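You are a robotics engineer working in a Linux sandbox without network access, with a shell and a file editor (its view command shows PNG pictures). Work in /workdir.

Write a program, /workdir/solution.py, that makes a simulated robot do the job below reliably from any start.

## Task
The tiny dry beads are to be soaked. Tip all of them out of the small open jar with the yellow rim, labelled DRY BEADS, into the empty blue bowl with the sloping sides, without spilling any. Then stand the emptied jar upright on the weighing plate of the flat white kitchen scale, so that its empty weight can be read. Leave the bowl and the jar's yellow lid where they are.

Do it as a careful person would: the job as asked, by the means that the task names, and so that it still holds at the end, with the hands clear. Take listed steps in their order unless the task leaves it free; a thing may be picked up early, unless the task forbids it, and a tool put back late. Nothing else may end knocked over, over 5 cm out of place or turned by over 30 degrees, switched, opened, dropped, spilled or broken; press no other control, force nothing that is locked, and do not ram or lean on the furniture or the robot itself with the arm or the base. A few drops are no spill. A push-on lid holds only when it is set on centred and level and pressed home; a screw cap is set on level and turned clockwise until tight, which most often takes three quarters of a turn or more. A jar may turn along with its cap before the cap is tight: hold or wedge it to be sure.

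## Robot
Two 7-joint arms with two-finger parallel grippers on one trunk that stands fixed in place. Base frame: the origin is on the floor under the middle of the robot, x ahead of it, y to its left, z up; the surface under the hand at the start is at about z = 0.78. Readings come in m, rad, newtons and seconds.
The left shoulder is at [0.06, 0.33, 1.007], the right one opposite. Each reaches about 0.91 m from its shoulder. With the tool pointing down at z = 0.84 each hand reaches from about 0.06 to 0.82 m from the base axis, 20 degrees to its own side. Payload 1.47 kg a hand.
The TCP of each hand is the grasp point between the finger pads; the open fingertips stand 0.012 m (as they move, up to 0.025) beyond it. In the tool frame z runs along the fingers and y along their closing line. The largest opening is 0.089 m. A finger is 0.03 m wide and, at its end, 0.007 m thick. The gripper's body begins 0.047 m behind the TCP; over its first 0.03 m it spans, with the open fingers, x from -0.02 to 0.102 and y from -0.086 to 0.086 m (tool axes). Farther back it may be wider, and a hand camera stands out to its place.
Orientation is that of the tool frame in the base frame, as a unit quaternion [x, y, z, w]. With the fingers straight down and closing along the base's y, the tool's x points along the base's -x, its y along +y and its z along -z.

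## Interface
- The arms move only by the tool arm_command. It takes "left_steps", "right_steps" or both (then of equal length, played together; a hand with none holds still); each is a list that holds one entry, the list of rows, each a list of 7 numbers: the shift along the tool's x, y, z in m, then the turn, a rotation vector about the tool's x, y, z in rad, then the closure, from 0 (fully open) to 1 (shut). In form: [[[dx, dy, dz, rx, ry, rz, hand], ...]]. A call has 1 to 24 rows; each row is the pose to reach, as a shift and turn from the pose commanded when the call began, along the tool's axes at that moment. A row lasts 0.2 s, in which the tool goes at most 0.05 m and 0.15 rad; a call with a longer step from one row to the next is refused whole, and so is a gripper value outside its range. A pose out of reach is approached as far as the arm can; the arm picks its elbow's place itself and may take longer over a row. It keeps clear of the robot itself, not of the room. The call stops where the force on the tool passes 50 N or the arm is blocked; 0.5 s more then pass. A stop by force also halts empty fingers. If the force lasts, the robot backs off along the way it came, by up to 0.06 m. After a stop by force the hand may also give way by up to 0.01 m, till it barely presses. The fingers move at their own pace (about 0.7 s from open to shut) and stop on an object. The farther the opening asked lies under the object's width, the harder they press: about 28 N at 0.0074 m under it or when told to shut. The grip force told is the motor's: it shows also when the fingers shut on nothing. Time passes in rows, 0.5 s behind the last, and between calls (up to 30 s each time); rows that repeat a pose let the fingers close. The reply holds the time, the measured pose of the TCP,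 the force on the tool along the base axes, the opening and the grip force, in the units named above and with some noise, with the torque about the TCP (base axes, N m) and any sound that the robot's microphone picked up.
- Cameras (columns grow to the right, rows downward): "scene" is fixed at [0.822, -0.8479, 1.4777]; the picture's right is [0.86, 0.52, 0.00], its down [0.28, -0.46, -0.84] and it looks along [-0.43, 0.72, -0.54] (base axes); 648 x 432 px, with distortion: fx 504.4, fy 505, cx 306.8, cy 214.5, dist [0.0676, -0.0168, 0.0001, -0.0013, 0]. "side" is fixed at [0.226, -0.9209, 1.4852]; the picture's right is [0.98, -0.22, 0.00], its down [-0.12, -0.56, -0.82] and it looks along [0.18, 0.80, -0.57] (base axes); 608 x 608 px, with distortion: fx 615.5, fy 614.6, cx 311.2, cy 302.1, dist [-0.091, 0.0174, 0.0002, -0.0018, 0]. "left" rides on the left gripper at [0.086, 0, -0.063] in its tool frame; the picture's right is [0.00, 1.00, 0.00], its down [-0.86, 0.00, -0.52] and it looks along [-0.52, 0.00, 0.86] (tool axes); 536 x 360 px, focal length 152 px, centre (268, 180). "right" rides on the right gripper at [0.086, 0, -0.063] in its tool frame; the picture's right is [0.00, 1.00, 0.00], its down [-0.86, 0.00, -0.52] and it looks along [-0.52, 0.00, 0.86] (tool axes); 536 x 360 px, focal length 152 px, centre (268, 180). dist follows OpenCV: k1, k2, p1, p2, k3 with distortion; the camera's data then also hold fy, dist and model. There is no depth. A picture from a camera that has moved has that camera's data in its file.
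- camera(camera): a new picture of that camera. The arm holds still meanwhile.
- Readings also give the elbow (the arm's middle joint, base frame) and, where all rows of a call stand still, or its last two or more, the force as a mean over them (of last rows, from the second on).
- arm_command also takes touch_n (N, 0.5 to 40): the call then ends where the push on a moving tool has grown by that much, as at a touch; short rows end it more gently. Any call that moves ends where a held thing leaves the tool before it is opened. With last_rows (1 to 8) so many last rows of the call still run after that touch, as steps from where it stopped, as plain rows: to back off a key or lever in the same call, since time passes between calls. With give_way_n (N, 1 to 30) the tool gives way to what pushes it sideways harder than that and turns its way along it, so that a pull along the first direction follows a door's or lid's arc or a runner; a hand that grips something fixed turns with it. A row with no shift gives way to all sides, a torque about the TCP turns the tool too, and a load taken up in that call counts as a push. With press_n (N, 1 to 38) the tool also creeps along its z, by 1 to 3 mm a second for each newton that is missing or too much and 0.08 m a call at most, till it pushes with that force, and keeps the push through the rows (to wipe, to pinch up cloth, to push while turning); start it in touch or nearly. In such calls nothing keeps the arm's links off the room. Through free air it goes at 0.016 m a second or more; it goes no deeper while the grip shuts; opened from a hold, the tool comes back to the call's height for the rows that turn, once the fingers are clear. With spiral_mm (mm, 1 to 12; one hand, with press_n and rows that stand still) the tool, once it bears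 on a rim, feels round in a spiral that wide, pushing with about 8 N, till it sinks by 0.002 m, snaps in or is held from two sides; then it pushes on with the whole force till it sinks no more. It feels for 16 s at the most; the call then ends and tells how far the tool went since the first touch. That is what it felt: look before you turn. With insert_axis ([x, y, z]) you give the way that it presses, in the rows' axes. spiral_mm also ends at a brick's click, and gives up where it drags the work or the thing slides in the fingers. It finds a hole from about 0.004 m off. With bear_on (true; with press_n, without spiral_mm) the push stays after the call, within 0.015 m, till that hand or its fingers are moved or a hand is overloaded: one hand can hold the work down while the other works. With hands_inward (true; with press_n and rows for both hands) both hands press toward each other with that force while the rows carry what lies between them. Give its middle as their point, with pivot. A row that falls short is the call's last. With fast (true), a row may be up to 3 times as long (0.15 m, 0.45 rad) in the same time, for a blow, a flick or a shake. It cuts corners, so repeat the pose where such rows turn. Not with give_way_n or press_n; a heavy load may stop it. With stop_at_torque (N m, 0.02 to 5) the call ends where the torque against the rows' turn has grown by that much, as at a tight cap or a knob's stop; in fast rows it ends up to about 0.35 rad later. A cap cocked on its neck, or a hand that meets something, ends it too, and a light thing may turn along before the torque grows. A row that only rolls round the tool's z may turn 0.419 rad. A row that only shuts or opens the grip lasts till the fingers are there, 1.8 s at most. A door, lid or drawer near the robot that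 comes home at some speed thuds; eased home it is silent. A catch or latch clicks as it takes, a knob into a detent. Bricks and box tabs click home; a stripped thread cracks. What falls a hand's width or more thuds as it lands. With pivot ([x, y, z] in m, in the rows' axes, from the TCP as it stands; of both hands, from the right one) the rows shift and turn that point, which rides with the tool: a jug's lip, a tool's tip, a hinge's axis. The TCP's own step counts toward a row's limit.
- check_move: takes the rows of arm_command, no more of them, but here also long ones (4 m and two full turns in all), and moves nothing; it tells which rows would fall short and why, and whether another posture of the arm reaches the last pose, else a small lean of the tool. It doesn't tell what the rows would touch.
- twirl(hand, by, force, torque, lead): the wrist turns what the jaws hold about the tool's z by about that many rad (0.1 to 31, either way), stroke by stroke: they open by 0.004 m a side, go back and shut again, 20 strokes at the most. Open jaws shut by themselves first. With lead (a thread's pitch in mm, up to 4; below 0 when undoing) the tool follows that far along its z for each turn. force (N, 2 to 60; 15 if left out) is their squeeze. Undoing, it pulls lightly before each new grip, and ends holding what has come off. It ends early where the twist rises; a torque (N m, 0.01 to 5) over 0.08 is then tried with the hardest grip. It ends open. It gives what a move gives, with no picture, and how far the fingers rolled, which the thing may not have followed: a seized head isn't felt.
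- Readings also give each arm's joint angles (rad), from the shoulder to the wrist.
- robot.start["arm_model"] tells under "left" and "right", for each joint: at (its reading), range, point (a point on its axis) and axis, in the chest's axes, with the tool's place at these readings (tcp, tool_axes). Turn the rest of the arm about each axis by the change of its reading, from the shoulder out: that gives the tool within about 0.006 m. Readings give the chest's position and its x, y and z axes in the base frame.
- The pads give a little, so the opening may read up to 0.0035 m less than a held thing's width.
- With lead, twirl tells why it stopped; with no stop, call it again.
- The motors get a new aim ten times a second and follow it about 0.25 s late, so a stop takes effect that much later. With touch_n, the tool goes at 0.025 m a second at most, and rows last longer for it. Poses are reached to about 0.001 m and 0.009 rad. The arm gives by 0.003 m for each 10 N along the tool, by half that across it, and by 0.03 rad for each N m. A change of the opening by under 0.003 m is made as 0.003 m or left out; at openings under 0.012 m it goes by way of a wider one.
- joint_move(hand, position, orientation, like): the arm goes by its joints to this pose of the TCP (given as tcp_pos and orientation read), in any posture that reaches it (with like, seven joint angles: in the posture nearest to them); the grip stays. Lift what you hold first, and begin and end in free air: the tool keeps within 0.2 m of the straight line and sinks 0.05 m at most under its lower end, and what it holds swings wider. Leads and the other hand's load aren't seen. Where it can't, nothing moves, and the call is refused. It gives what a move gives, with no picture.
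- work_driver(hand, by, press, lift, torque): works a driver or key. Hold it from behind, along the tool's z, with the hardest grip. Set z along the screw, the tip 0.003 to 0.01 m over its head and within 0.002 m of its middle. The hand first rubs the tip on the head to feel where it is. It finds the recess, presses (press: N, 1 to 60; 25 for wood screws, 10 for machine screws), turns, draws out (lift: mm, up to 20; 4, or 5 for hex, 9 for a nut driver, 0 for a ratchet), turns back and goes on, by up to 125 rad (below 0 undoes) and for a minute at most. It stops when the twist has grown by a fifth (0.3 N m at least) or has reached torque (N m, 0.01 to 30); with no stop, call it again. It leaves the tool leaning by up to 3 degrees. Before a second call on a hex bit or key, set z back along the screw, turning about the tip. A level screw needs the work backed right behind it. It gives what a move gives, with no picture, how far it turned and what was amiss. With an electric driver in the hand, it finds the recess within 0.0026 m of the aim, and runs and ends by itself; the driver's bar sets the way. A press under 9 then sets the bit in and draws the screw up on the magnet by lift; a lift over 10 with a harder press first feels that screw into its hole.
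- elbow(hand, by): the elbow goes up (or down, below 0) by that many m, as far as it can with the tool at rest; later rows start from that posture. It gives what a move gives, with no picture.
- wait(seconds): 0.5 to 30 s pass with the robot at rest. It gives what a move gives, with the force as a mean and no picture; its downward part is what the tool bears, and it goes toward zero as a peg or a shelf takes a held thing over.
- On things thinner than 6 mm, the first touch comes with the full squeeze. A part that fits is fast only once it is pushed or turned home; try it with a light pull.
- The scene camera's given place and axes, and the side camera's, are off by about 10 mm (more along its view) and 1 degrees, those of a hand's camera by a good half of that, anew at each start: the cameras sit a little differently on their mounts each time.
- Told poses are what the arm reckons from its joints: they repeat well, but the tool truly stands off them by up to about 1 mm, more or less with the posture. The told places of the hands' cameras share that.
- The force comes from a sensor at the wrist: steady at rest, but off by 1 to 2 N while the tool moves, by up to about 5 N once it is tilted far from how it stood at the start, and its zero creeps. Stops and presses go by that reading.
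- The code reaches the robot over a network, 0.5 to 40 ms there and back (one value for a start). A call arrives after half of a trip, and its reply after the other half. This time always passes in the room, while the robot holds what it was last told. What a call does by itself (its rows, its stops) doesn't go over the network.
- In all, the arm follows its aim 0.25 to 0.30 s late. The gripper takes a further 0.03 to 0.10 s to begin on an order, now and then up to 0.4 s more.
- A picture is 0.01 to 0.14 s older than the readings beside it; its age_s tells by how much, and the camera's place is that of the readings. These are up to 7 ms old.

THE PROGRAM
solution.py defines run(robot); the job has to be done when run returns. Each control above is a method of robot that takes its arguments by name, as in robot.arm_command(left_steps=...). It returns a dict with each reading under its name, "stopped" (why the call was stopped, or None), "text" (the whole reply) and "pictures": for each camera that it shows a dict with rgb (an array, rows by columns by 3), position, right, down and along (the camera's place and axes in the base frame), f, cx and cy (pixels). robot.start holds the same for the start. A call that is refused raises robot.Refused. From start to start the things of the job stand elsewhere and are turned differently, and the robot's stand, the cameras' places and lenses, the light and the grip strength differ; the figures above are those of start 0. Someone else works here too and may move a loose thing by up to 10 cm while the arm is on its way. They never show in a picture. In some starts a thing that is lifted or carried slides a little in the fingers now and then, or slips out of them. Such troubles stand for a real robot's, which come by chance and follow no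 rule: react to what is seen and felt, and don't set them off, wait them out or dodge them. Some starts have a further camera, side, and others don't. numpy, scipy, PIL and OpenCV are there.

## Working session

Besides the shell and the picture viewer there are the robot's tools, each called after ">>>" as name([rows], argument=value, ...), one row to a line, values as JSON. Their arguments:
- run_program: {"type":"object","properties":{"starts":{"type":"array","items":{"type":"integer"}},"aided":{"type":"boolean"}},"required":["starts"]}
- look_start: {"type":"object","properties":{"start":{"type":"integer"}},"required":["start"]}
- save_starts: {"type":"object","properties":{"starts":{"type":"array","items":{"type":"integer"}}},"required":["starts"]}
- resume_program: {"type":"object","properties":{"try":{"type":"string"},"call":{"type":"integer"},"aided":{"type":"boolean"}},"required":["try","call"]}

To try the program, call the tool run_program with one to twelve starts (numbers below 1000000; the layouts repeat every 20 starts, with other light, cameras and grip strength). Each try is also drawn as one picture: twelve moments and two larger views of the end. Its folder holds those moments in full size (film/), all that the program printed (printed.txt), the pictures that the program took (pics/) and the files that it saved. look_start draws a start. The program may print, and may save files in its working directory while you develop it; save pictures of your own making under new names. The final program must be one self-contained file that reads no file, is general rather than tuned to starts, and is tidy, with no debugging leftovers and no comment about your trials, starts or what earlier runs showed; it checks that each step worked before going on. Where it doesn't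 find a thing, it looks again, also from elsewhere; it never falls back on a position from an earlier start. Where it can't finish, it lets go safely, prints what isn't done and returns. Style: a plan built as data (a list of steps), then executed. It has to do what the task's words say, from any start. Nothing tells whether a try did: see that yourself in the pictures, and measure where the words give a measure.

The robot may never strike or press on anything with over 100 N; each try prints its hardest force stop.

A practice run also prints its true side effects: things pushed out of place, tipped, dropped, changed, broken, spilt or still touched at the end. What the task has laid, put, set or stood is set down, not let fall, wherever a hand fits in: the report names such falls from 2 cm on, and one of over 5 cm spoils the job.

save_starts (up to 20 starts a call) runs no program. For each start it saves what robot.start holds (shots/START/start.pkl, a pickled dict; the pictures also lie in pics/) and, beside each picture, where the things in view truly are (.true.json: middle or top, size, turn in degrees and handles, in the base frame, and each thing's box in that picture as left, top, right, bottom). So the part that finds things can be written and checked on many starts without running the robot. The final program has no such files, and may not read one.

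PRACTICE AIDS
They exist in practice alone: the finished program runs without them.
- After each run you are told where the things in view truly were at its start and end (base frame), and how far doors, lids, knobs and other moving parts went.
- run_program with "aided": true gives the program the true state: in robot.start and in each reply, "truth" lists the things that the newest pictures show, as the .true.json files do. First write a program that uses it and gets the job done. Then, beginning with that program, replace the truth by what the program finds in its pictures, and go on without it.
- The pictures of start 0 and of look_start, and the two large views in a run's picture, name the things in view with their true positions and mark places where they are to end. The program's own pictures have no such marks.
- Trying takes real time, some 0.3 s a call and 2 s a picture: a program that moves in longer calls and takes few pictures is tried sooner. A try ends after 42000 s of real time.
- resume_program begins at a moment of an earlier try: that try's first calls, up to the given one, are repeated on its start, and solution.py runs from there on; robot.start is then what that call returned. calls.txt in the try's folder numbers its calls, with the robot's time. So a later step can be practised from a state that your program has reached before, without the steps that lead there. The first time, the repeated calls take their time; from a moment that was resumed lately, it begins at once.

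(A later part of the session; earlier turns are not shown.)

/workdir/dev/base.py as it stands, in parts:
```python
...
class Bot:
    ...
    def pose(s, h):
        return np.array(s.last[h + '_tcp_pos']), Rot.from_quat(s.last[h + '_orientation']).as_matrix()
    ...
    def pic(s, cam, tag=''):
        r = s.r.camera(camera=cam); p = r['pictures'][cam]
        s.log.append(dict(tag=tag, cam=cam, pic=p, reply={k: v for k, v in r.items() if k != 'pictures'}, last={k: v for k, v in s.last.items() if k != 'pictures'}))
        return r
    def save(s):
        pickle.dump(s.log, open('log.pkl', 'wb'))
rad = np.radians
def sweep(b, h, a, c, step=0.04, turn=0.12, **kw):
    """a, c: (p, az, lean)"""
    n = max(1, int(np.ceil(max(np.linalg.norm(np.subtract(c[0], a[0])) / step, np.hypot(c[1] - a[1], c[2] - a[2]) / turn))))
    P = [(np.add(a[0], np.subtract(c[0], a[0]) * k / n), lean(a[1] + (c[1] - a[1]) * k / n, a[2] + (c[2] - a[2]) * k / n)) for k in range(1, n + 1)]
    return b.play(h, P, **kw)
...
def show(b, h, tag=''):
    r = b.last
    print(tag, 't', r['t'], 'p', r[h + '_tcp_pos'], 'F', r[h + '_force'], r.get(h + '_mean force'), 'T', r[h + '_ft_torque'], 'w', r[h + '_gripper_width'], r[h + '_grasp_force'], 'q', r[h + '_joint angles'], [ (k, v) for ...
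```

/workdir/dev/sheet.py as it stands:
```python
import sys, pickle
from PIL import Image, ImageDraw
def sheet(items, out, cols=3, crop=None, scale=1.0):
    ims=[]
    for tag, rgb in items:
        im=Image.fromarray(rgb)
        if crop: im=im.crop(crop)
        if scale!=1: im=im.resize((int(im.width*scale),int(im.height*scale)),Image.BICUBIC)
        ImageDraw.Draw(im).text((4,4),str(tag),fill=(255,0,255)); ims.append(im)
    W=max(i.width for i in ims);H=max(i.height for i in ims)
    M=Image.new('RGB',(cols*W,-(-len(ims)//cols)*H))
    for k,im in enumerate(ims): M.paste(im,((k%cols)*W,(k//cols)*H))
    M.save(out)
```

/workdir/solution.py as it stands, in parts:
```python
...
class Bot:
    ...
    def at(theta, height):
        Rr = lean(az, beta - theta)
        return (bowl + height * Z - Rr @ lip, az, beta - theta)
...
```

View /workdir/view/a.png

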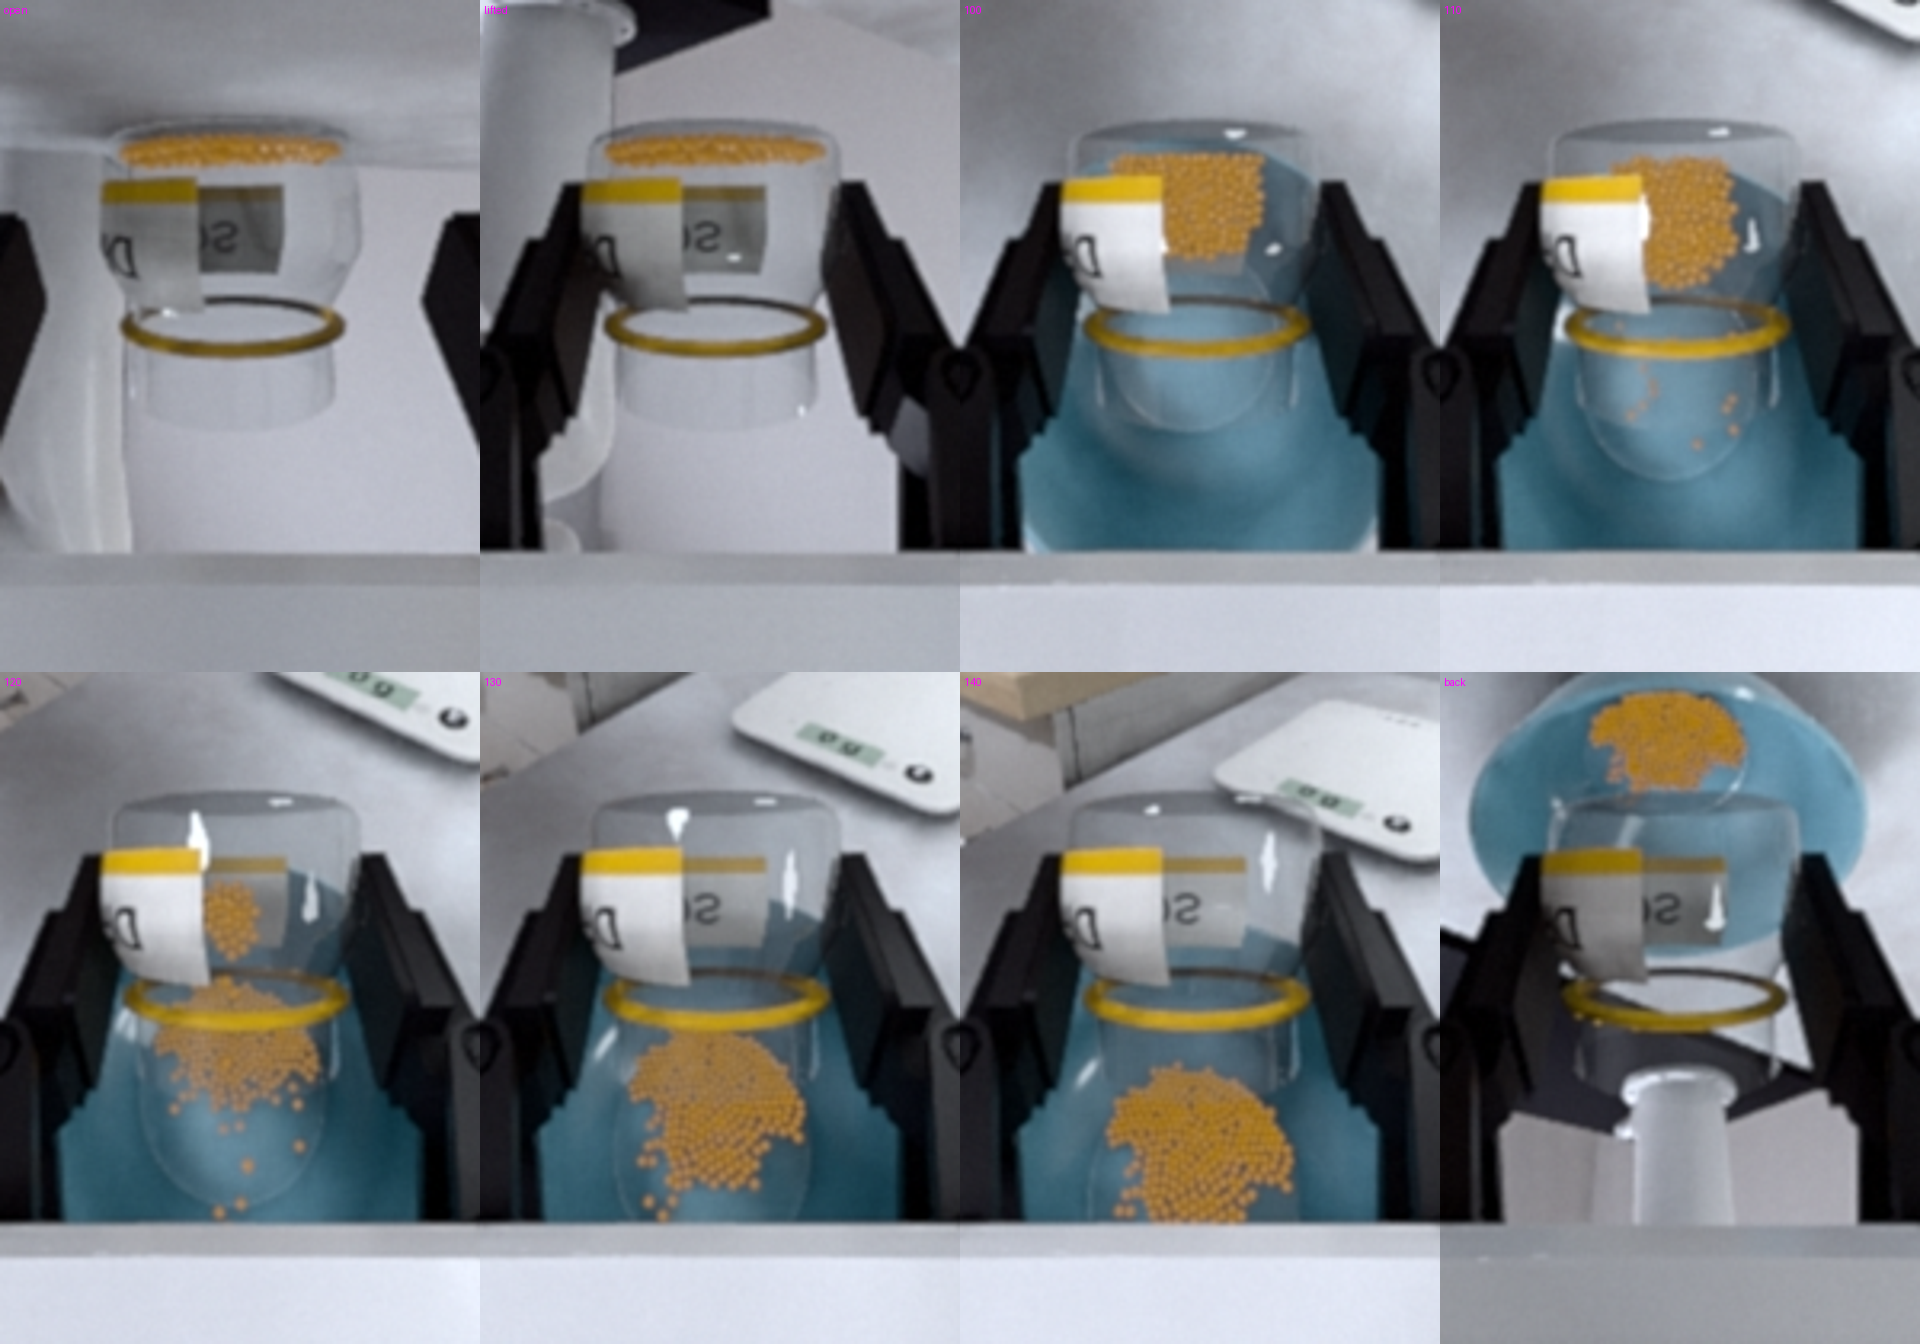

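View /workdir/view/c.png

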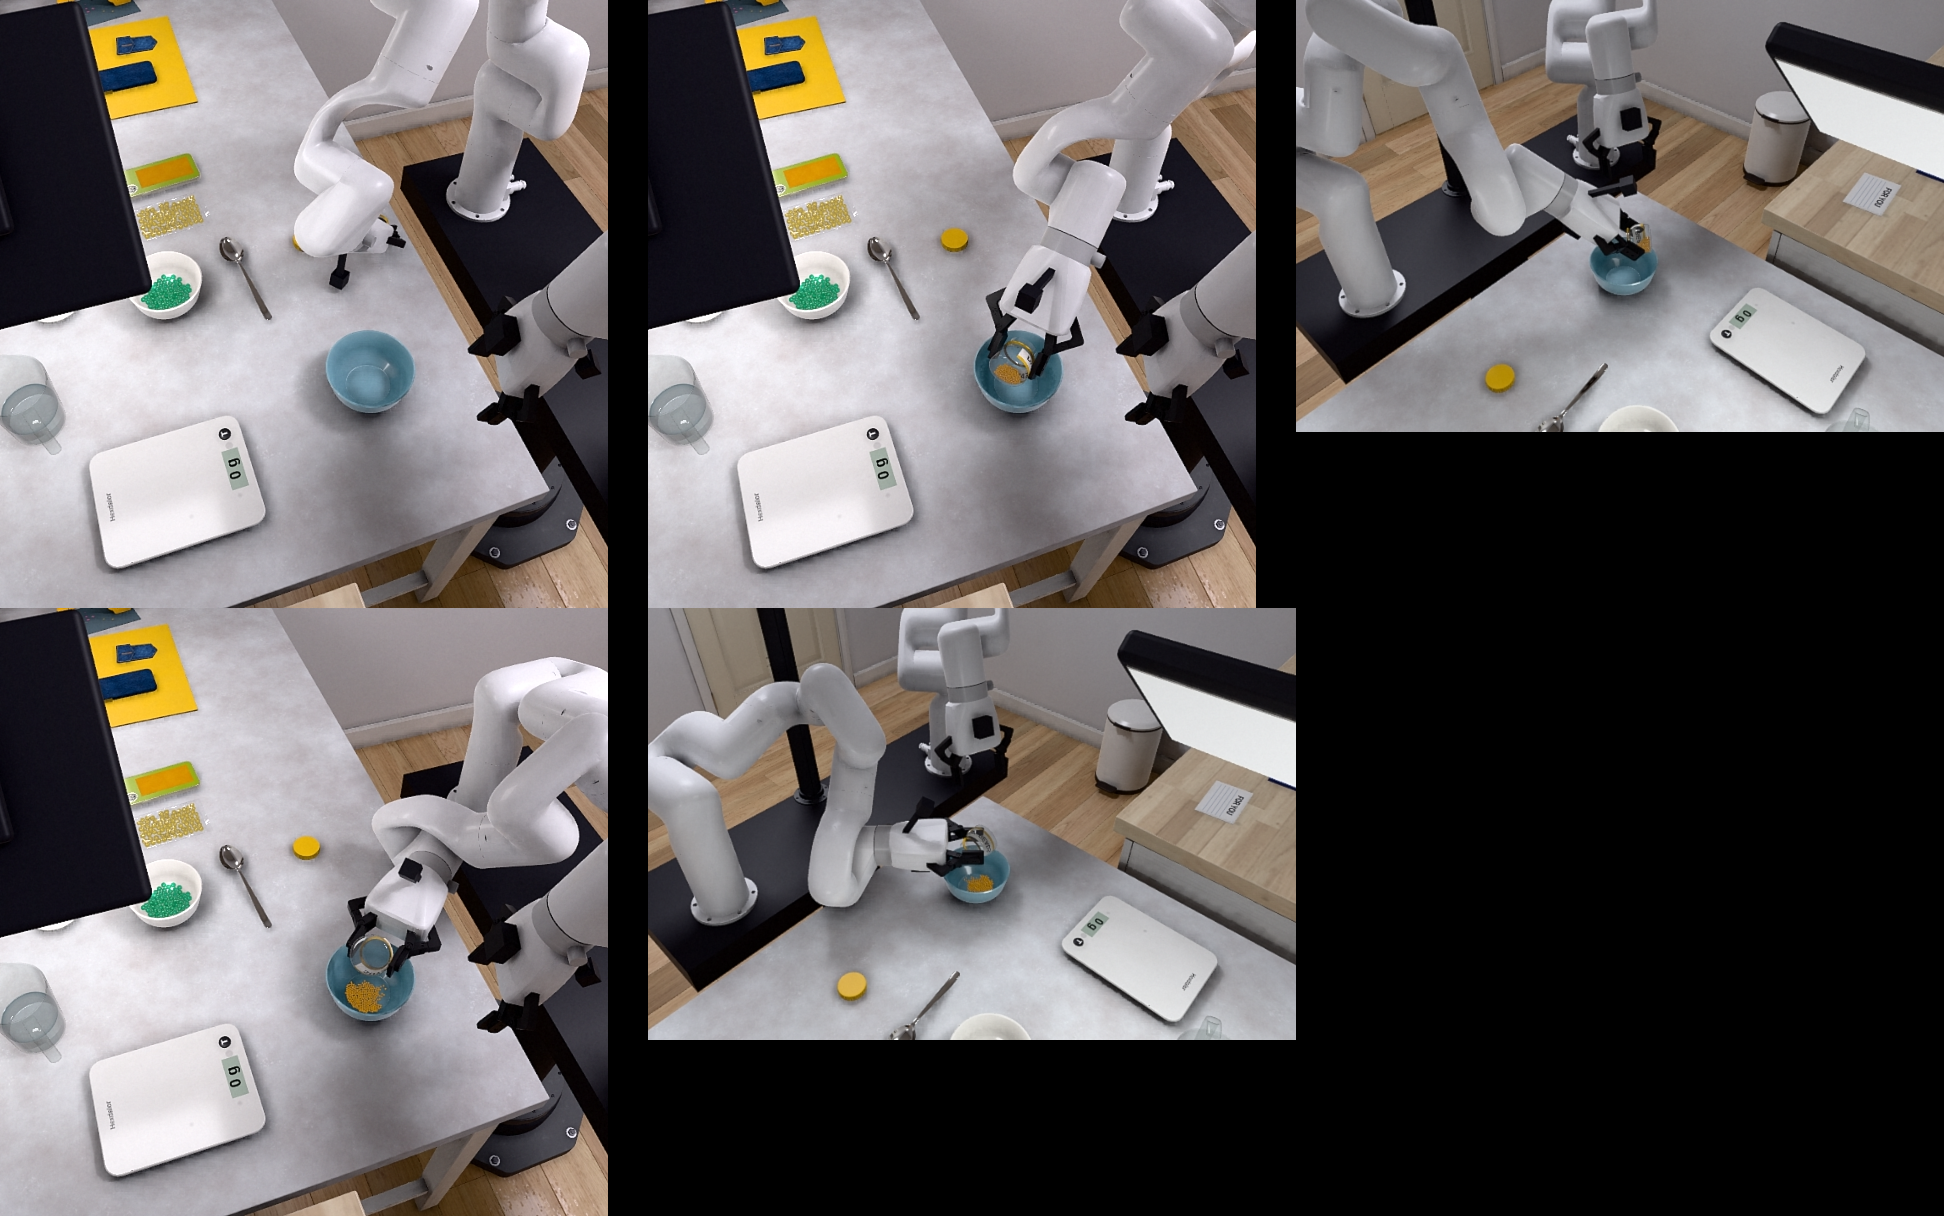

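```bash
cd /workdir; cat > dev/vis.py <<'EOF'
import numpy as np, cv2, pickle, json, glob
def load(i): return pickle.load(open(f'/workdir/shots/{i}/start.pkl','rb'))
def things(i):
    T={}
    for f in glob.glob(f'/workdir/shots/{i}/pics/*.true.json'):
        for t in json.load(open(f))['things']: T[t['name']]=t
    return T
def project(p, X):
    X=np.asarray(X,float); d=X-p['position']
    z=d@p['along']; x=d@p['right']/z; y=d@p['down']/z
    if 'dist' in p:
        k1,k2,p1,p2,k3=p['dist']; r2=x*x+y*y; g=1+k1*r2+k2*r2*r2
        x,y=x*g+2*p1*x*y+p2*(r2+2*x*x), y*g+p1*(r2+2*y*y)+2*p2*x*y
    return np.stack([p['cx']+p['f']*x,p['cy']+p.get('fy',p['f'])*y],-1)
def ray(p,uv):
    K=np.array([[p['f'],0,p['cx']],[0,p.get('fy',p['f']),p['cy']],[0,0,1]])
    x,y=cv2.undistortPoints(np.array([[uv]],float),K,np.array(p.get('dist',[0]*5),float))[0,0]
    d=x*p['right']+y*p['down']+p['along']; return d/np.linalg.norm(d)
def tri(obs):
    A=np.zeros((3,3));b=np.zeros(3)
    for i,c,uv in obs:
        p=load(i)['pictures'][c]; o=p['position']-np.array(things(i)['kitchen scale pan']['top'])*[1,1,0]
        d=ray(p,uv); P=np.eye(3)-np.outer(d,d); A+=P;b+=P@o
    return np.linalg.solve(A,b)
def ortho(p,z,x0=0.1,x1=1.15,y0=-0.8,y1=0.5,res=0.002):
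    X,Y=np.meshgrid(np.arange(x1,x0,-res),np.arange(y1,y0,-res),indexing='ij')
    uv=project(p,np.stack([X,Y,0*X+z],-1)).astype(np.float32)
    return cv2.remap(p['rgb'],uv[...,0],uv[...,1],cv2.INTER_LINEAR)
EOF
python3 -c "
import sys; sys.path.insert(0,'dev')
from vis import *; from sheet import *
np.set_printoptions(precision=3,suppress=True)
print('relative to the pan')
print('cabinet front corner', tri([(0,'side',(345,222)),(0,'scene',(444,182)),(2,'scene',(468,210)),(1,'scene',(312,353)),(4,'scene',(400,312))]))
print('table corner', tri([(0,'side',(211,281)),(2,'scene',(336,189)),(1,'scene',(502,340)),(4,'scene',(391,218))]))
print('panel lower left', tri([(0,'scene',(519,71)),(1,'side',(465,203)),(4,'side',(504,177)),(8,'scene',(487,109))]))
print('panel upper left', tri([(1,'side',(440,87)),(4,'side',(473,33)),(3,'side',(535,108)),(2,'scene',(475,24)),(3,'scene',(189,243)),(5,'scene',(222,194))]))
print('panel upper right', tri([(3,'scene',(93,97)),(5,'scene',(137,15)),(4,'scene',(145,191))]))
sheet([(f'{i} {c}',ortho(load(i)['pictures'][c],0.78)) for i in (0,17,12) for c in ('left','right')],'view/a.png',cols=3)
"
```

```text
relative to the pan
cabinet front corner [-0.182  0.155  0.876]
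table corner [-0.49   0.123  0.789]
panel lower left [-0.102  0.035  1.183]
panel upper left [-0.101 -0.036  1.349]
panel upper right [-0.064 -0.266  1.374]
```

View /workdir/view/a.png

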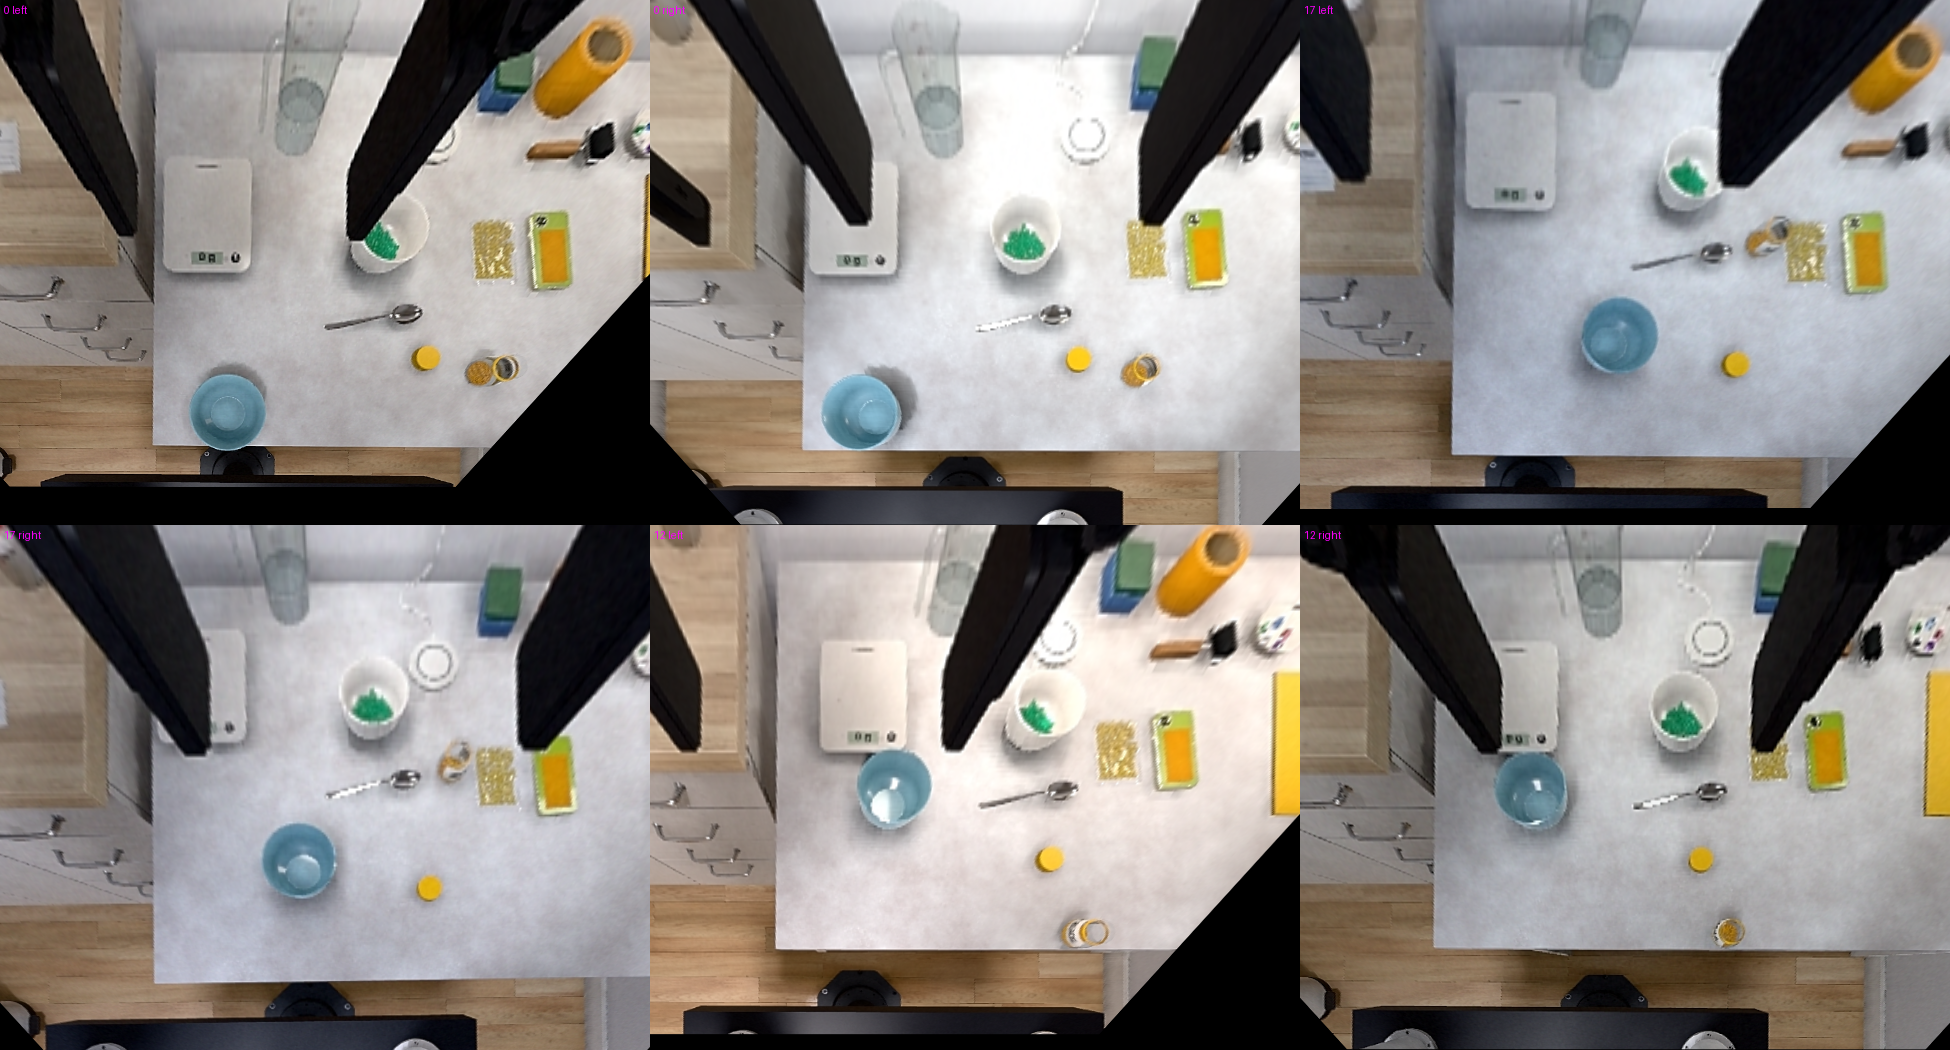

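```bash
cd /workdir; cat dev/base.py > solution.py; cat >> solution.py <<'EOF'
def run(robot):
    b = Bot(robot)
    sweep(b, 'left', (b.pose('left')[0], 0, 0), ([0.30, 0.42, 1.10], rad(130), 0))
    sweep(b, 'left', ([0.30, 0.42, 1.10], rad(130), 0), ([0.36, 0.36, 1.05], rad(130), rad(-85))); show(b, 'left'); b.pic('left', 0)
    sweep(b, 'right', (b.pose('right')[0], 0, 0), ([0.35, -0.3, 1.10], rad(-130), 0))
    sweep(b, 'right', ([0.35, -0.3, 1.10], rad(-130), 0), ([0.42, -0.3, 1.05], rad(-130), rad(-85))); show(b, 'right'); b.pic('right', 1)
    sweep(b, 'right', ([0.42, -0.3, 1.05], rad(-130), rad(-85)), ([0.45, -0.05, 1.0], rad(-130), rad(-95))); show(b, 'right'); b.pic('right', 2)
    sweep(b, 'right', ([0.45, -0.05, 1.0], rad(-130), rad(-95)), ([0.50, -0.05, 0.95], rad(-130), rad(-105))); show(b, 'right'); b.pic('right', 3)
    b.pic('left', 4)
    b.last = robot.elbow(hand='right', by=0.2); show(b, 'right', 'elbow'); print(b.last['text'])
    b.save()
EOF
```

```text
(no output)
```

>>> run_program(starts=[3,12])

```text
start 3: the program ran to its end; ended at 20 s after 14 calls; force stops 0; side effects: none; picture: runs/004_start3/film.png
truly, at the start (base frame, m): dry beads jar middle [0.237, -0.078, 0.806], turned -161.0 degrees; soaking bowl middle [0.361, 0.216, 0.81], turned 28.0 degrees; kitchen scale pan top [0.687, 0.19, 0.798], turned -90.0 degrees; spoon middle [0.474, -0.14, 0.789], turned -82.0 degrees; dry beads jar lid middle [0.38, -0.25, 0.786], turned -90.0 degrees; kitchen scale tare button middle [0.583, 0.135, 0.799], slid to -0.0 (shut 0.0, open 0.002); bead bowl middle [0.609, -0.14, 0.808], turned -90.0 degrees; kitchen scale middle [0.669, 0.19, 0.789], turned -90.0 degrees
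truly, at the end (base frame, m): dry beads jar middle [0.237, -0.078, 0.806], turned -161.0 degrees; soaking bowl middle [0.361, 0.216, 0.81], turned 28.0 degrees; kitchen scale pan top [0.687, 0.19, 0.798], turned -90.0 degrees; spoon middle [0.474, -0.14, 0.789], turned -82.0 degrees; bead bowl middle [0.609, -0.14, 0.808], turned -90.0 degrees; kitchen scale tare button middle [0.583, 0.135, 0.799], slid to -0.0 (shut 0.0, open 0.002); dry beads jar lid middle [0.38, -0.25, 0.786], turned -90.0 degrees; kitchen scale middle [0.669, 0.19, 0.789], turned -90.0 degrees; gift card middle [0.66, 0.53, 0.871], turned -86.0 degrees; water bead pouch middle [0.597, -0.386, 0.786]; measuring jug middle [0.839, 0.03, 0.838], turned 110.0 degrees
truly, parts that move: kitchen scale tare button slides from 0 (shut) to 2 (open) mm: -0 at the start, -0 to -0 on the way, -0 at the end
 t 8.0 p [0.3604, 0.3594, 1.0509] F [1.7, 1.9, 0.7] None T [0.05, 0.08, -0.35] w 0.0888 0.2 q [0.332, -1.648, -1.349, 2.944, -0.045, 0.761, -1.312] []
 t 16.0 p [0.4199, -0.2998, 1.0502] F [-0.4, 0.5, -0.3] None T [0.01, -0.08, -0.14] w 0.0888 0.1 q [0.642, -1.283, -1.075, 2.932, 0.745, 0.424, -1.833] []
 t 17.9 p [0.4506, -0.0499, 0.9991] F [-0.5, 0.9, -0.1] None T [-0.01, -0.05, -0.17] w 0.0888 0.0 q [2.154, -1.906, -1.62, 2.859, -0.04, -0.988, -1.888] []
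stopped stopped in row 2 (right hand): the arm was blocked (forearm on something outside); the commanded pose is now the measured one
 t 18.8 p [0.4564, -0.0494, 0.9959] F [-0.5, 0.5, -0.4] None T [0.03, -0.1, -0.16] w 0.0888 0.2 q [2.142, -1.92, -1.656, 2.84, -0.098, -0.951, -1.887] []
elbow t 20.3 p [0.4566, -0.0495, 0.9958] F [-0.3, 0.4, -0.4] None T [0.02, -0.09, -0.13] w 0.0888 0.0 q [2.34, -1.162, -1.934, 2.765, -0.545, -1.192, -0.972] []
t: 20.3
left_tcp_pos: [0.3604, 0.3595, 1.0507]
left_orientation: [0.667, -0.311, 0.615, 0.285]
left_force: [0.9, 1.3, -0.1]
left_ft_torque: [-0.04, 0.0, -0.22]
left_gripper_width: 0.0888
left_grasp_force: 0.1
left_joint angles: [0.33, -1.646, -1.349, 2.948, -0.044, 0.757, -1.312]
left_elbow: [-0.2008, 0.4731, 0.996]
right_tcp_pos: [0.4566, -0.0495, 0.9958]
right_orientation: [0.604, 0.287, 0.675, -0.311]
right_force: [-0.3, 0.4, -0.4]
right_ft_torque: [0.02, -0.09, -0.13]
right_gripper_width: 0.0888
right_grasp_force: 0.0
right_joint angles: [2.34, -1.162, -1.934, 2.765, -0.545, -1.192, -0.972]
right_elbow: [0.2881, -0.494, 1.1062]
the right forearm leant on something, up to 14 N
chest position: [-0.0, -0.0001, 1.0071]
chest axes: [[1.0, 0.0, 0.0], [0.0, 1.0, 0.0], [0.0, 0.0, 1.0]]
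hardest press of base, trunk or arm so far: 31 N
stops so far: 1

start 12: the program ran to its end; ended at 21 s after 14 calls; force stops 0; side effects: none; picture: runs/004_start12/film.png
truly, at the start (base frame, m): dry beads jar middle [0.33, -0.351, 0.806], turned 142.0 degrees; soaking bowl middle [0.588, 0.024, 0.81], turned -6.0 degrees; kitchen scale pan top [0.818, 0.075, 0.798], turned -90.0 degrees; dry beads jar lid middle [0.48, -0.3, 0.786], turned -90.0 degrees
truly, at the end (base frame, m): dry beads jar middle [0.33, -0.351, 0.806], turned 142.0 degrees; soaking bowl middle [0.588, 0.024, 0.81], turned -6.0 degrees; kitchen scale pan top [0.818, 0.075, 0.798], turned -90.0 degrees; kitchen scale tare button middle [0.714, 0.02, 0.799], slid to -0.0 (shut 0.0, open 0.002); dry beads jar lid middle [0.48, -0.3, 0.786], turned -90.0 degrees; spoon middle [0.605, -0.255, 0.789], turned -82.0 degrees; bead bowl middle [0.74, -0.255, 0.808], turned -90.0 degrees; kitchen scale middle [0.8, 0.075, 0.789], turned -90.0 degrees
truly, parts that move: kitchen scale tare button slides from 0 (shut) to 2 (open) mm: -0 at the start, -0 to -0 on the way, -0 at the end
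 t 8.0 p [0.3601, 0.3595, 1.0499] F [0.4, 0.4, 0.4] None T [0.03, 0.08, -0.08] w 0.0888 0.1 q [0.279, -1.459, -1.232, 2.939, 0.272, 0.787, -1.541] []
 t 16.0 p [0.42, -0.2994, 1.05] F [-1.8, 1.0, -0.1] None T [-0.04, -0.02, -0.23] w 0.0888 0.0 q [0.717, -1.482, -1.265, 2.967, 0.157, 0.335, -1.431] []
 t 18.1 p [0.4513, -0.0493, 1.0005] F [-1.8, 1.5, -0.5] None T [0.03, 0.0, -0.28] w 0.0888 0.0 q [2.176, -1.723, -1.686, 2.85, -0.192, -1.007, -1.642] []
stopped stopped in row 2 (right hand): the arm was blocked (forearm on something outside); the commanded pose is now the measured one
 t 19.2 p [0.4879, -0.0509, 0.967] F [-1.9, 1.5, -0.7] None T [0.08, 0.01, -0.28] w 0.0888 0.1 q [2.147, -1.84, -1.916, 2.677, -0.621, -0.841, -1.511] []
elbow t 20.6 p [0.4877, -0.0505, 0.967] F [-2.1, 1.2, -0.4] None T [0.04, 0.04, -0.26] w 0.0888 0.1 q [2.581, -1.114, -2.234, 2.543, -0.792, -1.36, -0.724] []
t: 20.6
left_tcp_pos: [0.3599, 0.3593, 1.0494]
left_orientation: [0.669, -0.311, 0.611, 0.286]
left_force: [0.4, 0.3, 0.4]
left_ft_torque: [0.04, 0.07, -0.06]
left_gripper_width: 0.0888
left_grasp_force: 0.1
left_joint angles: [0.278, -1.459, -1.23, 2.941, 0.272, 0.785, -1.541]
left_elbow: [-0.2051, 0.4569, 1.0569]
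right_tcp_pos: [0.4877, -0.0505, 0.967]
right_orientation: [0.57, 0.267, 0.706, -0.326]
right_force: [-2.1, 1.2, -0.4]
right_ft_torque: [0.04, 0.04, -0.26]
right_gripper_width: 0.0888
right_grasp_force: 0.1
right_joint angles: [2.581, -1.114, -2.234, 2.543, -0.792, -1.36, -0.724]
right_elbow: [0.3169, -0.442, 1.1081]
chest position: [0.0001, 0.0001, 1.007]
chest axes: [[1.0, 0.0, 0.0], [0.0, 1.0, 0.0], [0.0, 0.0, 1.0]]
hardest press of base, trunk or arm so far: 37 N
stops so far: 1
```

```bash
cd /workdir; python3 -c "
import sys; sys.path.insert(0,'dev')
from sheet import *
L=pickle.load(open('runs/004_start3/log.pkl','rb'))[:3]+pickle.load(open('runs/004_start12/log.pkl','rb'))[:3]
sheet([(l['tag'],l['pic']['rgb']) for l in L],'view/a.png',cols=3,scale=1.0)
"
```

```text
(no output)
```

View /workdir/view/a.png

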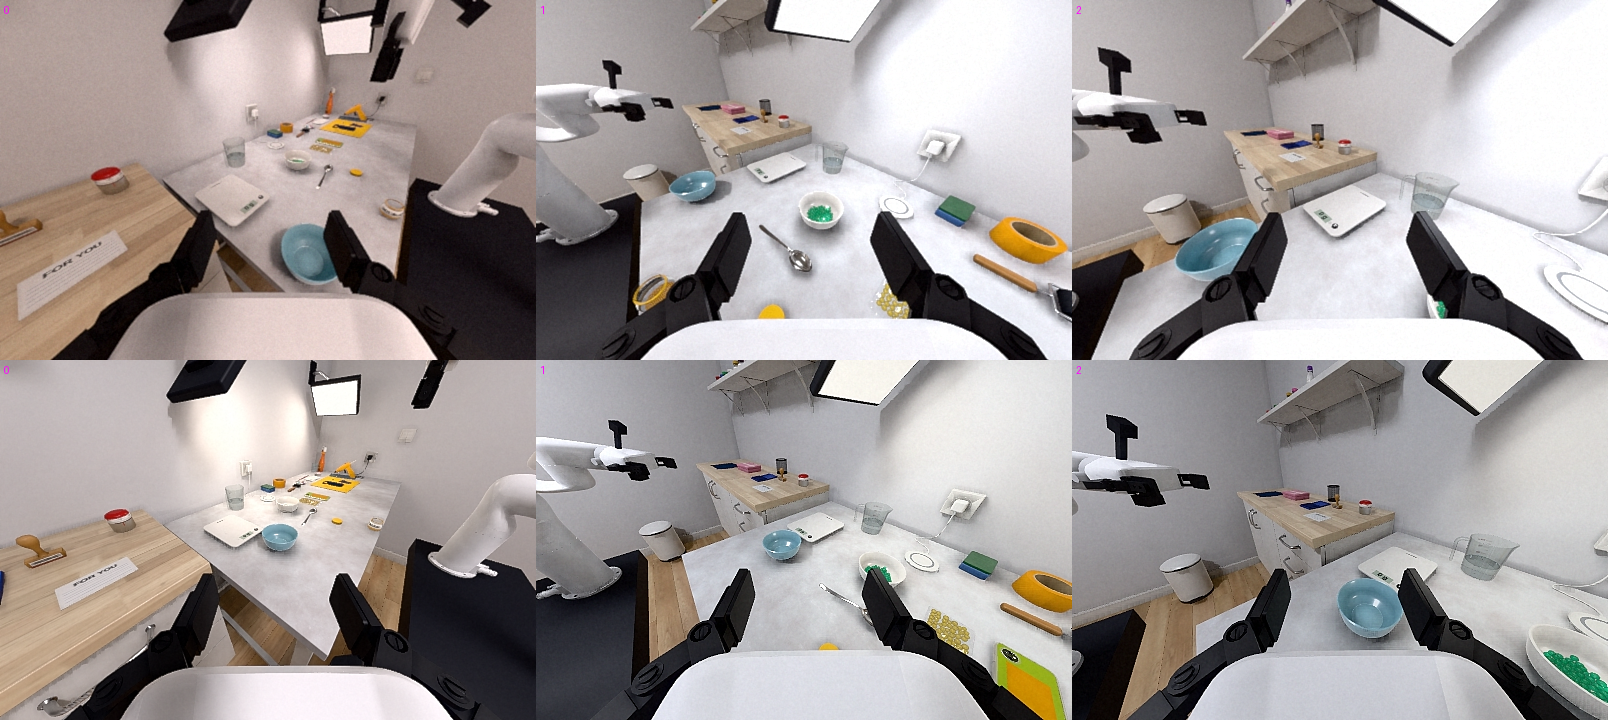

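View /workdir/runs/004_start12/film.png

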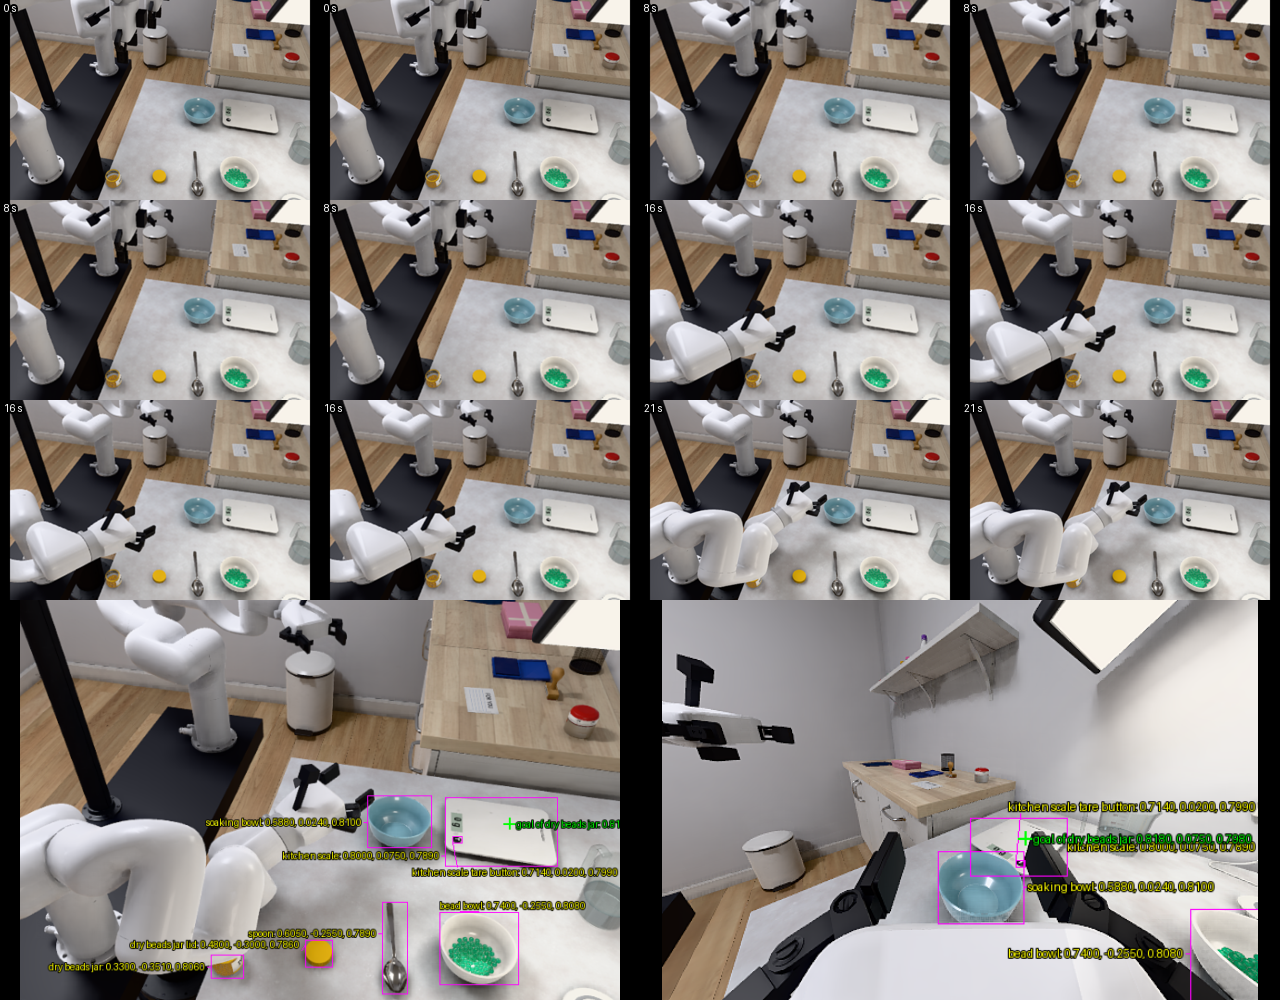

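```bash
cd /workdir; python3 -c "
import sys; sys.path.insert(0,'dev')
from vis import *
np.set_printoptions(precision=3,suppress=True)
def t(obs):
    A=np.zeros((3,3));b=np.zeros(3)
    for p,uv in obs:
        d=ray(p,uv); P=np.eye(3)-np.outer(d,d); A+=P;b+=P@p['position']
    X=np.linalg.solve(A,b); return X,[project(p,X)-uv for p,uv in obs]
L=[l['pic'] for l in pickle.load(open('runs/004_start3/log.pkl','rb'))]; S=load(3)['pictures']
print(t([(L[0],(166,38)),(L[1],(232,29))]))
print(t([(L[1],(315,41)),(L[2],(380,45))]))
print(t([(S['side'],(535,108)),(S['scene'],(189,243))]))
L=[l['pic'] for l in pickle.load(open('runs/004_start12/log.pkl','rb'))]; S=load(12)['pictures']
print(t([(L[0],(166,36)),(L[1],(276,38)),(L[2],(349,15))]))
print(t([(L[1],(342,44)),(L[2],(406,55))]))
print(t([(load(2)['pictures']['scene'],(475,24)),(load(2)['pictures']['side'],(150,290))]))
print(t([(load(4)['pictures']['scene'],(298,285)),(load(4)['pictures']['side'],(473,33))]))
print(t([(load(5)['pictures']['scene'],(222,194)),(load(5)['pictures']['side'],(466,97))]))
"
cat > dev/kin.py <<'EOF'
import numpy as np
from scipy.spatial.transform import Rotation as Rot
class Arm:
    def __init__(s, start, hand):
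        m = start['arm_model'][hand]
        s.at = np.array(m['at']); s.lim = np.array(m['range'])
        s.point = np.array(m['point']) + start['chest position']
        s.axis = np.array(m['axis']); s.axis /= np.linalg.norm(s.axis, axis=1)[:, None]
        s.tcp = np.array(m['tcp']) + start['chest position']; s.R = np.array(m['tool_axes']).T
    def fk(s, q):
        q = np.atleast_2d(q); n = len(q)
        R = np.tile(np.eye(3), (n, 1, 1)); t = np.zeros((n, 3)); P = []; A = []
        for j in range(7):
            p = R @ s.point[j] + t; P.append(p); A.append(R @ s.axis[j])
            R = R @ Rot.from_rotvec(np.outer(q[:, j] - s.at[j], s.axis[j])).as_matrix()
            t = p - R @ s.point[j]
        return R @ s.tcp + t, R @ s.R, np.stack(P, 1), np.stack(A, 1)
    def jac(s, q):
        p, R, P, A = s.fk(q)
        return np.concatenate([np.cross(A, p[:, None] - P), A], 2).transpose(0, 2, 1)
EOF
python3 -c "
import sys; sys.path.insert(0,'dev')
from vis import *; from kin import *
np.set_printoptions(precision=4,suppress=True,linewidth=200)
for i in (2,3):
  S=load(i)
  for h in ('left','right'):
    a=Arm(S,h); p,R,P,A=a.fk(np.zeros(7)); print(h,p,R[0].ravel()); print(np.c_[P[0],A[0]])
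a=Arm(load(2),'right')
for l in pickle.load(open('runs/003_start2/log.pkl','rb')):
    if l['cam']=='right':
        r=l['last']; p,R,P,A=a.fk(r['right_joint angles']); print(l['tag'],p[0]-r['right_tcp_pos'],P[0,3],P[0,5])
"
```

```text
(array([0.718, 0.221, 1.214]), [array([ -3.669, -20.884]), array([ 2.032, 12.225])])
(array([0.984, 0.11 , 1.226]), [array([-0.157, -0.608]), array([0.104, 0.724])])
(array([0.655, 0.186, 1.349]), [array([23.02 ,  9.737]), array([ 18.843, -18.474])])
(array([0.842, 0.155, 1.231]), [array([  3.372, -13.442]), array([ 3.339, -2.826]), array([-11.495,  21.549])])
(array([1.077, 0.065, 1.216]), [array([0.021, 0.358]), array([-0.029, -0.454])])
(array([0.653, 0.101, 1.29 ]), [array([42.071, 16.48 ]), array([ 56.54 , -44.885])])
(array([0.696, 0.072, 1.365]), [array([ -7.425, -66.32 ]), array([59.019, 30.067])])
(array([0.689, 0.146, 1.276]), [array([14.96 , -8.587]), array([12.521,  4.931])])
left [[-0.0408  0.3299  1.8891]] [-1.      0.0002 -0.0002 -0.0002 -1.      0.0001 -0.0002  0.0001  1.    ]
[[ 0.0602  0.3299  1.0069  0.      0.     -1.    ]
 [ 0.0602  0.3299  1.0069 -0.      1.      0.    ]
 [ 0.0602  0.33    1.2999  0.     -0.     -1.    ]
 [ 0.1127  0.3299  1.2999 -0.0001  1.     -0.0001]
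 [ 0.0352  0.3299  1.6423  0.0002 -0.0001 -1.    ]
 [ 0.0352  0.3299  1.6423 -0.0001  1.     -0.0001]
 [-0.0409  0.3299  1.7393  0.0002 -0.0001 -1.    ]]
right [[-0.0408 -0.3301  1.8892]] [-1.      0.      0.0002 -0.     -1.      0.      0.0002  0.      1.    ]
[[ 0.0602 -0.3301  1.0069  0.      0.      1.    ]
 [ 0.0602 -0.3301  1.0069 -0.0001  1.      0.    ]
 [ 0.0602 -0.3301  1.2999  0.0001  0.      1.    ]
 [ 0.1127 -0.3301  1.2999 -0.0001  1.     -0.    ]
 [ 0.0352 -0.3301  1.6424  0.0002  0.0001  1.    ]
 [ 0.0352 -0.3301  1.6424 -0.0001  1.     -0.    ]
 [-0.0408 -0.3301  1.7394  0.0002  0.      1.    ]]
left [[-0.0411  0.33    1.8894]] [-1.      0.0001 -0.0001 -0.0001 -1.     -0.0001 -0.0001 -0.0001  1.    ]
[[ 0.06    0.3299  1.0071  0.      0.     -1.    ]
 [ 0.06    0.3299  1.0071 -0.0001  1.      0.    ]
 [ 0.06    0.3299  1.3001  0.     -0.0001 -1.    ]
 [ 0.1125  0.3299  1.3001 -0.      1.     -0.    ]
 [ 0.0349  0.33    1.6426  0.      0.     -1.    ]
 [ 0.0349  0.33    1.6426 -0.0001  1.     -0.    ]
 [-0.0411  0.3299  1.7396  0.0001  0.0001 -1.    ]]
right [[-0.041  -0.3301  1.8894]] [-1.     -0.0002 -0.      0.0002 -1.      0.0001 -0.      0.0001  1.    ]
[[ 0.06   -0.3301  1.0071  0.      0.      1.    ]
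 [ 0.06   -0.3301  1.0071 -0.0001  1.      0.    ]
 [ 0.06   -0.3301  1.3001  0.0001 -0.      1.    ]
 [ 0.1125 -0.3301  1.3001  0.0001  1.      0.    ]
 [ 0.035  -0.33    1.6426 -0.0001 -0.      1.    ]
 [ 0.035  -0.33    1.6426  0.0002  1.      0.    ]
 [-0.041  -0.3301  1.7396 -0.      0.0001  1.    ]]
above [0.0001 0.0005 0.0001] [-0.0919 -0.4067  1.251 ] [ 0.2402 -0.2955  1.2265]
hover [-0.0003 -0.0001 -0.0003] [ 0.1328 -0.2958  1.2935] [ 0.408  -0.169   1.1161]
open [ 0.0006  0.0003 -0.0002] [ 0.1743 -0.2765  1.2766] [ 0.4085 -0.1708  1.0373]
closed [-0.0001 -0.0005 -0.0004] [ 0.1743 -0.2766  1.2766] [ 0.4083 -0.1716  1.0368]
lifted [ 0.0001  0.0001 -0.0004] [ 0.1324 -0.2962  1.2937] [ 0.4075 -0.1685  1.1168]
50 [-0.0001 -0.0002 -0.0005] [ 0.1609 -0.2484  1.2749] [ 0.3965 -0.0311  1.1315]
60 [-0.      0.0002  0.0006] [ 0.1357 -0.2675  1.288 ] [ 0.362  -0.0596  1.118 ]
70 [ 0.0005 -0.0009 -0.0002] [ 0.1236 -0.2768  1.2928] [ 0.3337 -0.086   1.0861]
80 [ 0.0004 -0.0001  0.0003] [ 0.1166 -0.2831  1.2954] [ 0.3128 -0.1154  1.0574]
90 [ 0.     -0.0002 -0.0005] [ 0.102  -0.2538  1.2916] [ 0.3233 -0.1543  1.0378]
100 [-0.0002  0.0001 -0.0001] [ 0.0709 -0.1864  1.2674] [ 0.2986 -0.1685  1.0006]
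110 [ 0.0004 -0.0002 -0.0002] [ 0.0659 -0.1334  1.2302] [ 0.2854 -0.1832  0.9607]
120 [ 0.0001 -0.0007  0.    ] [ 0.072  -0.0939  1.1877] [ 0.2767 -0.1917  0.9198]
130 [-0.0004  0.0002 -0.0004] [ 0.0793 -0.0633  1.1376] [ 0.2729 -0.1949  0.8759]
140 [ 0.0003 -0.0003  0.0001] [ 0.0808 -0.0431  1.0833] [ 0.2798 -0.1994  0.8398]
back [ 0.0007 -0.0006 -0.0004] [ 0.1779 -0.2222  1.2581] [ 0.4283 -0.0003  1.1518]
end [ 0.0004 -0.0004 -0.0002] [-0.0816 -0.4306  1.2486] [ 0.2439 -0.3007  1.2268]
```

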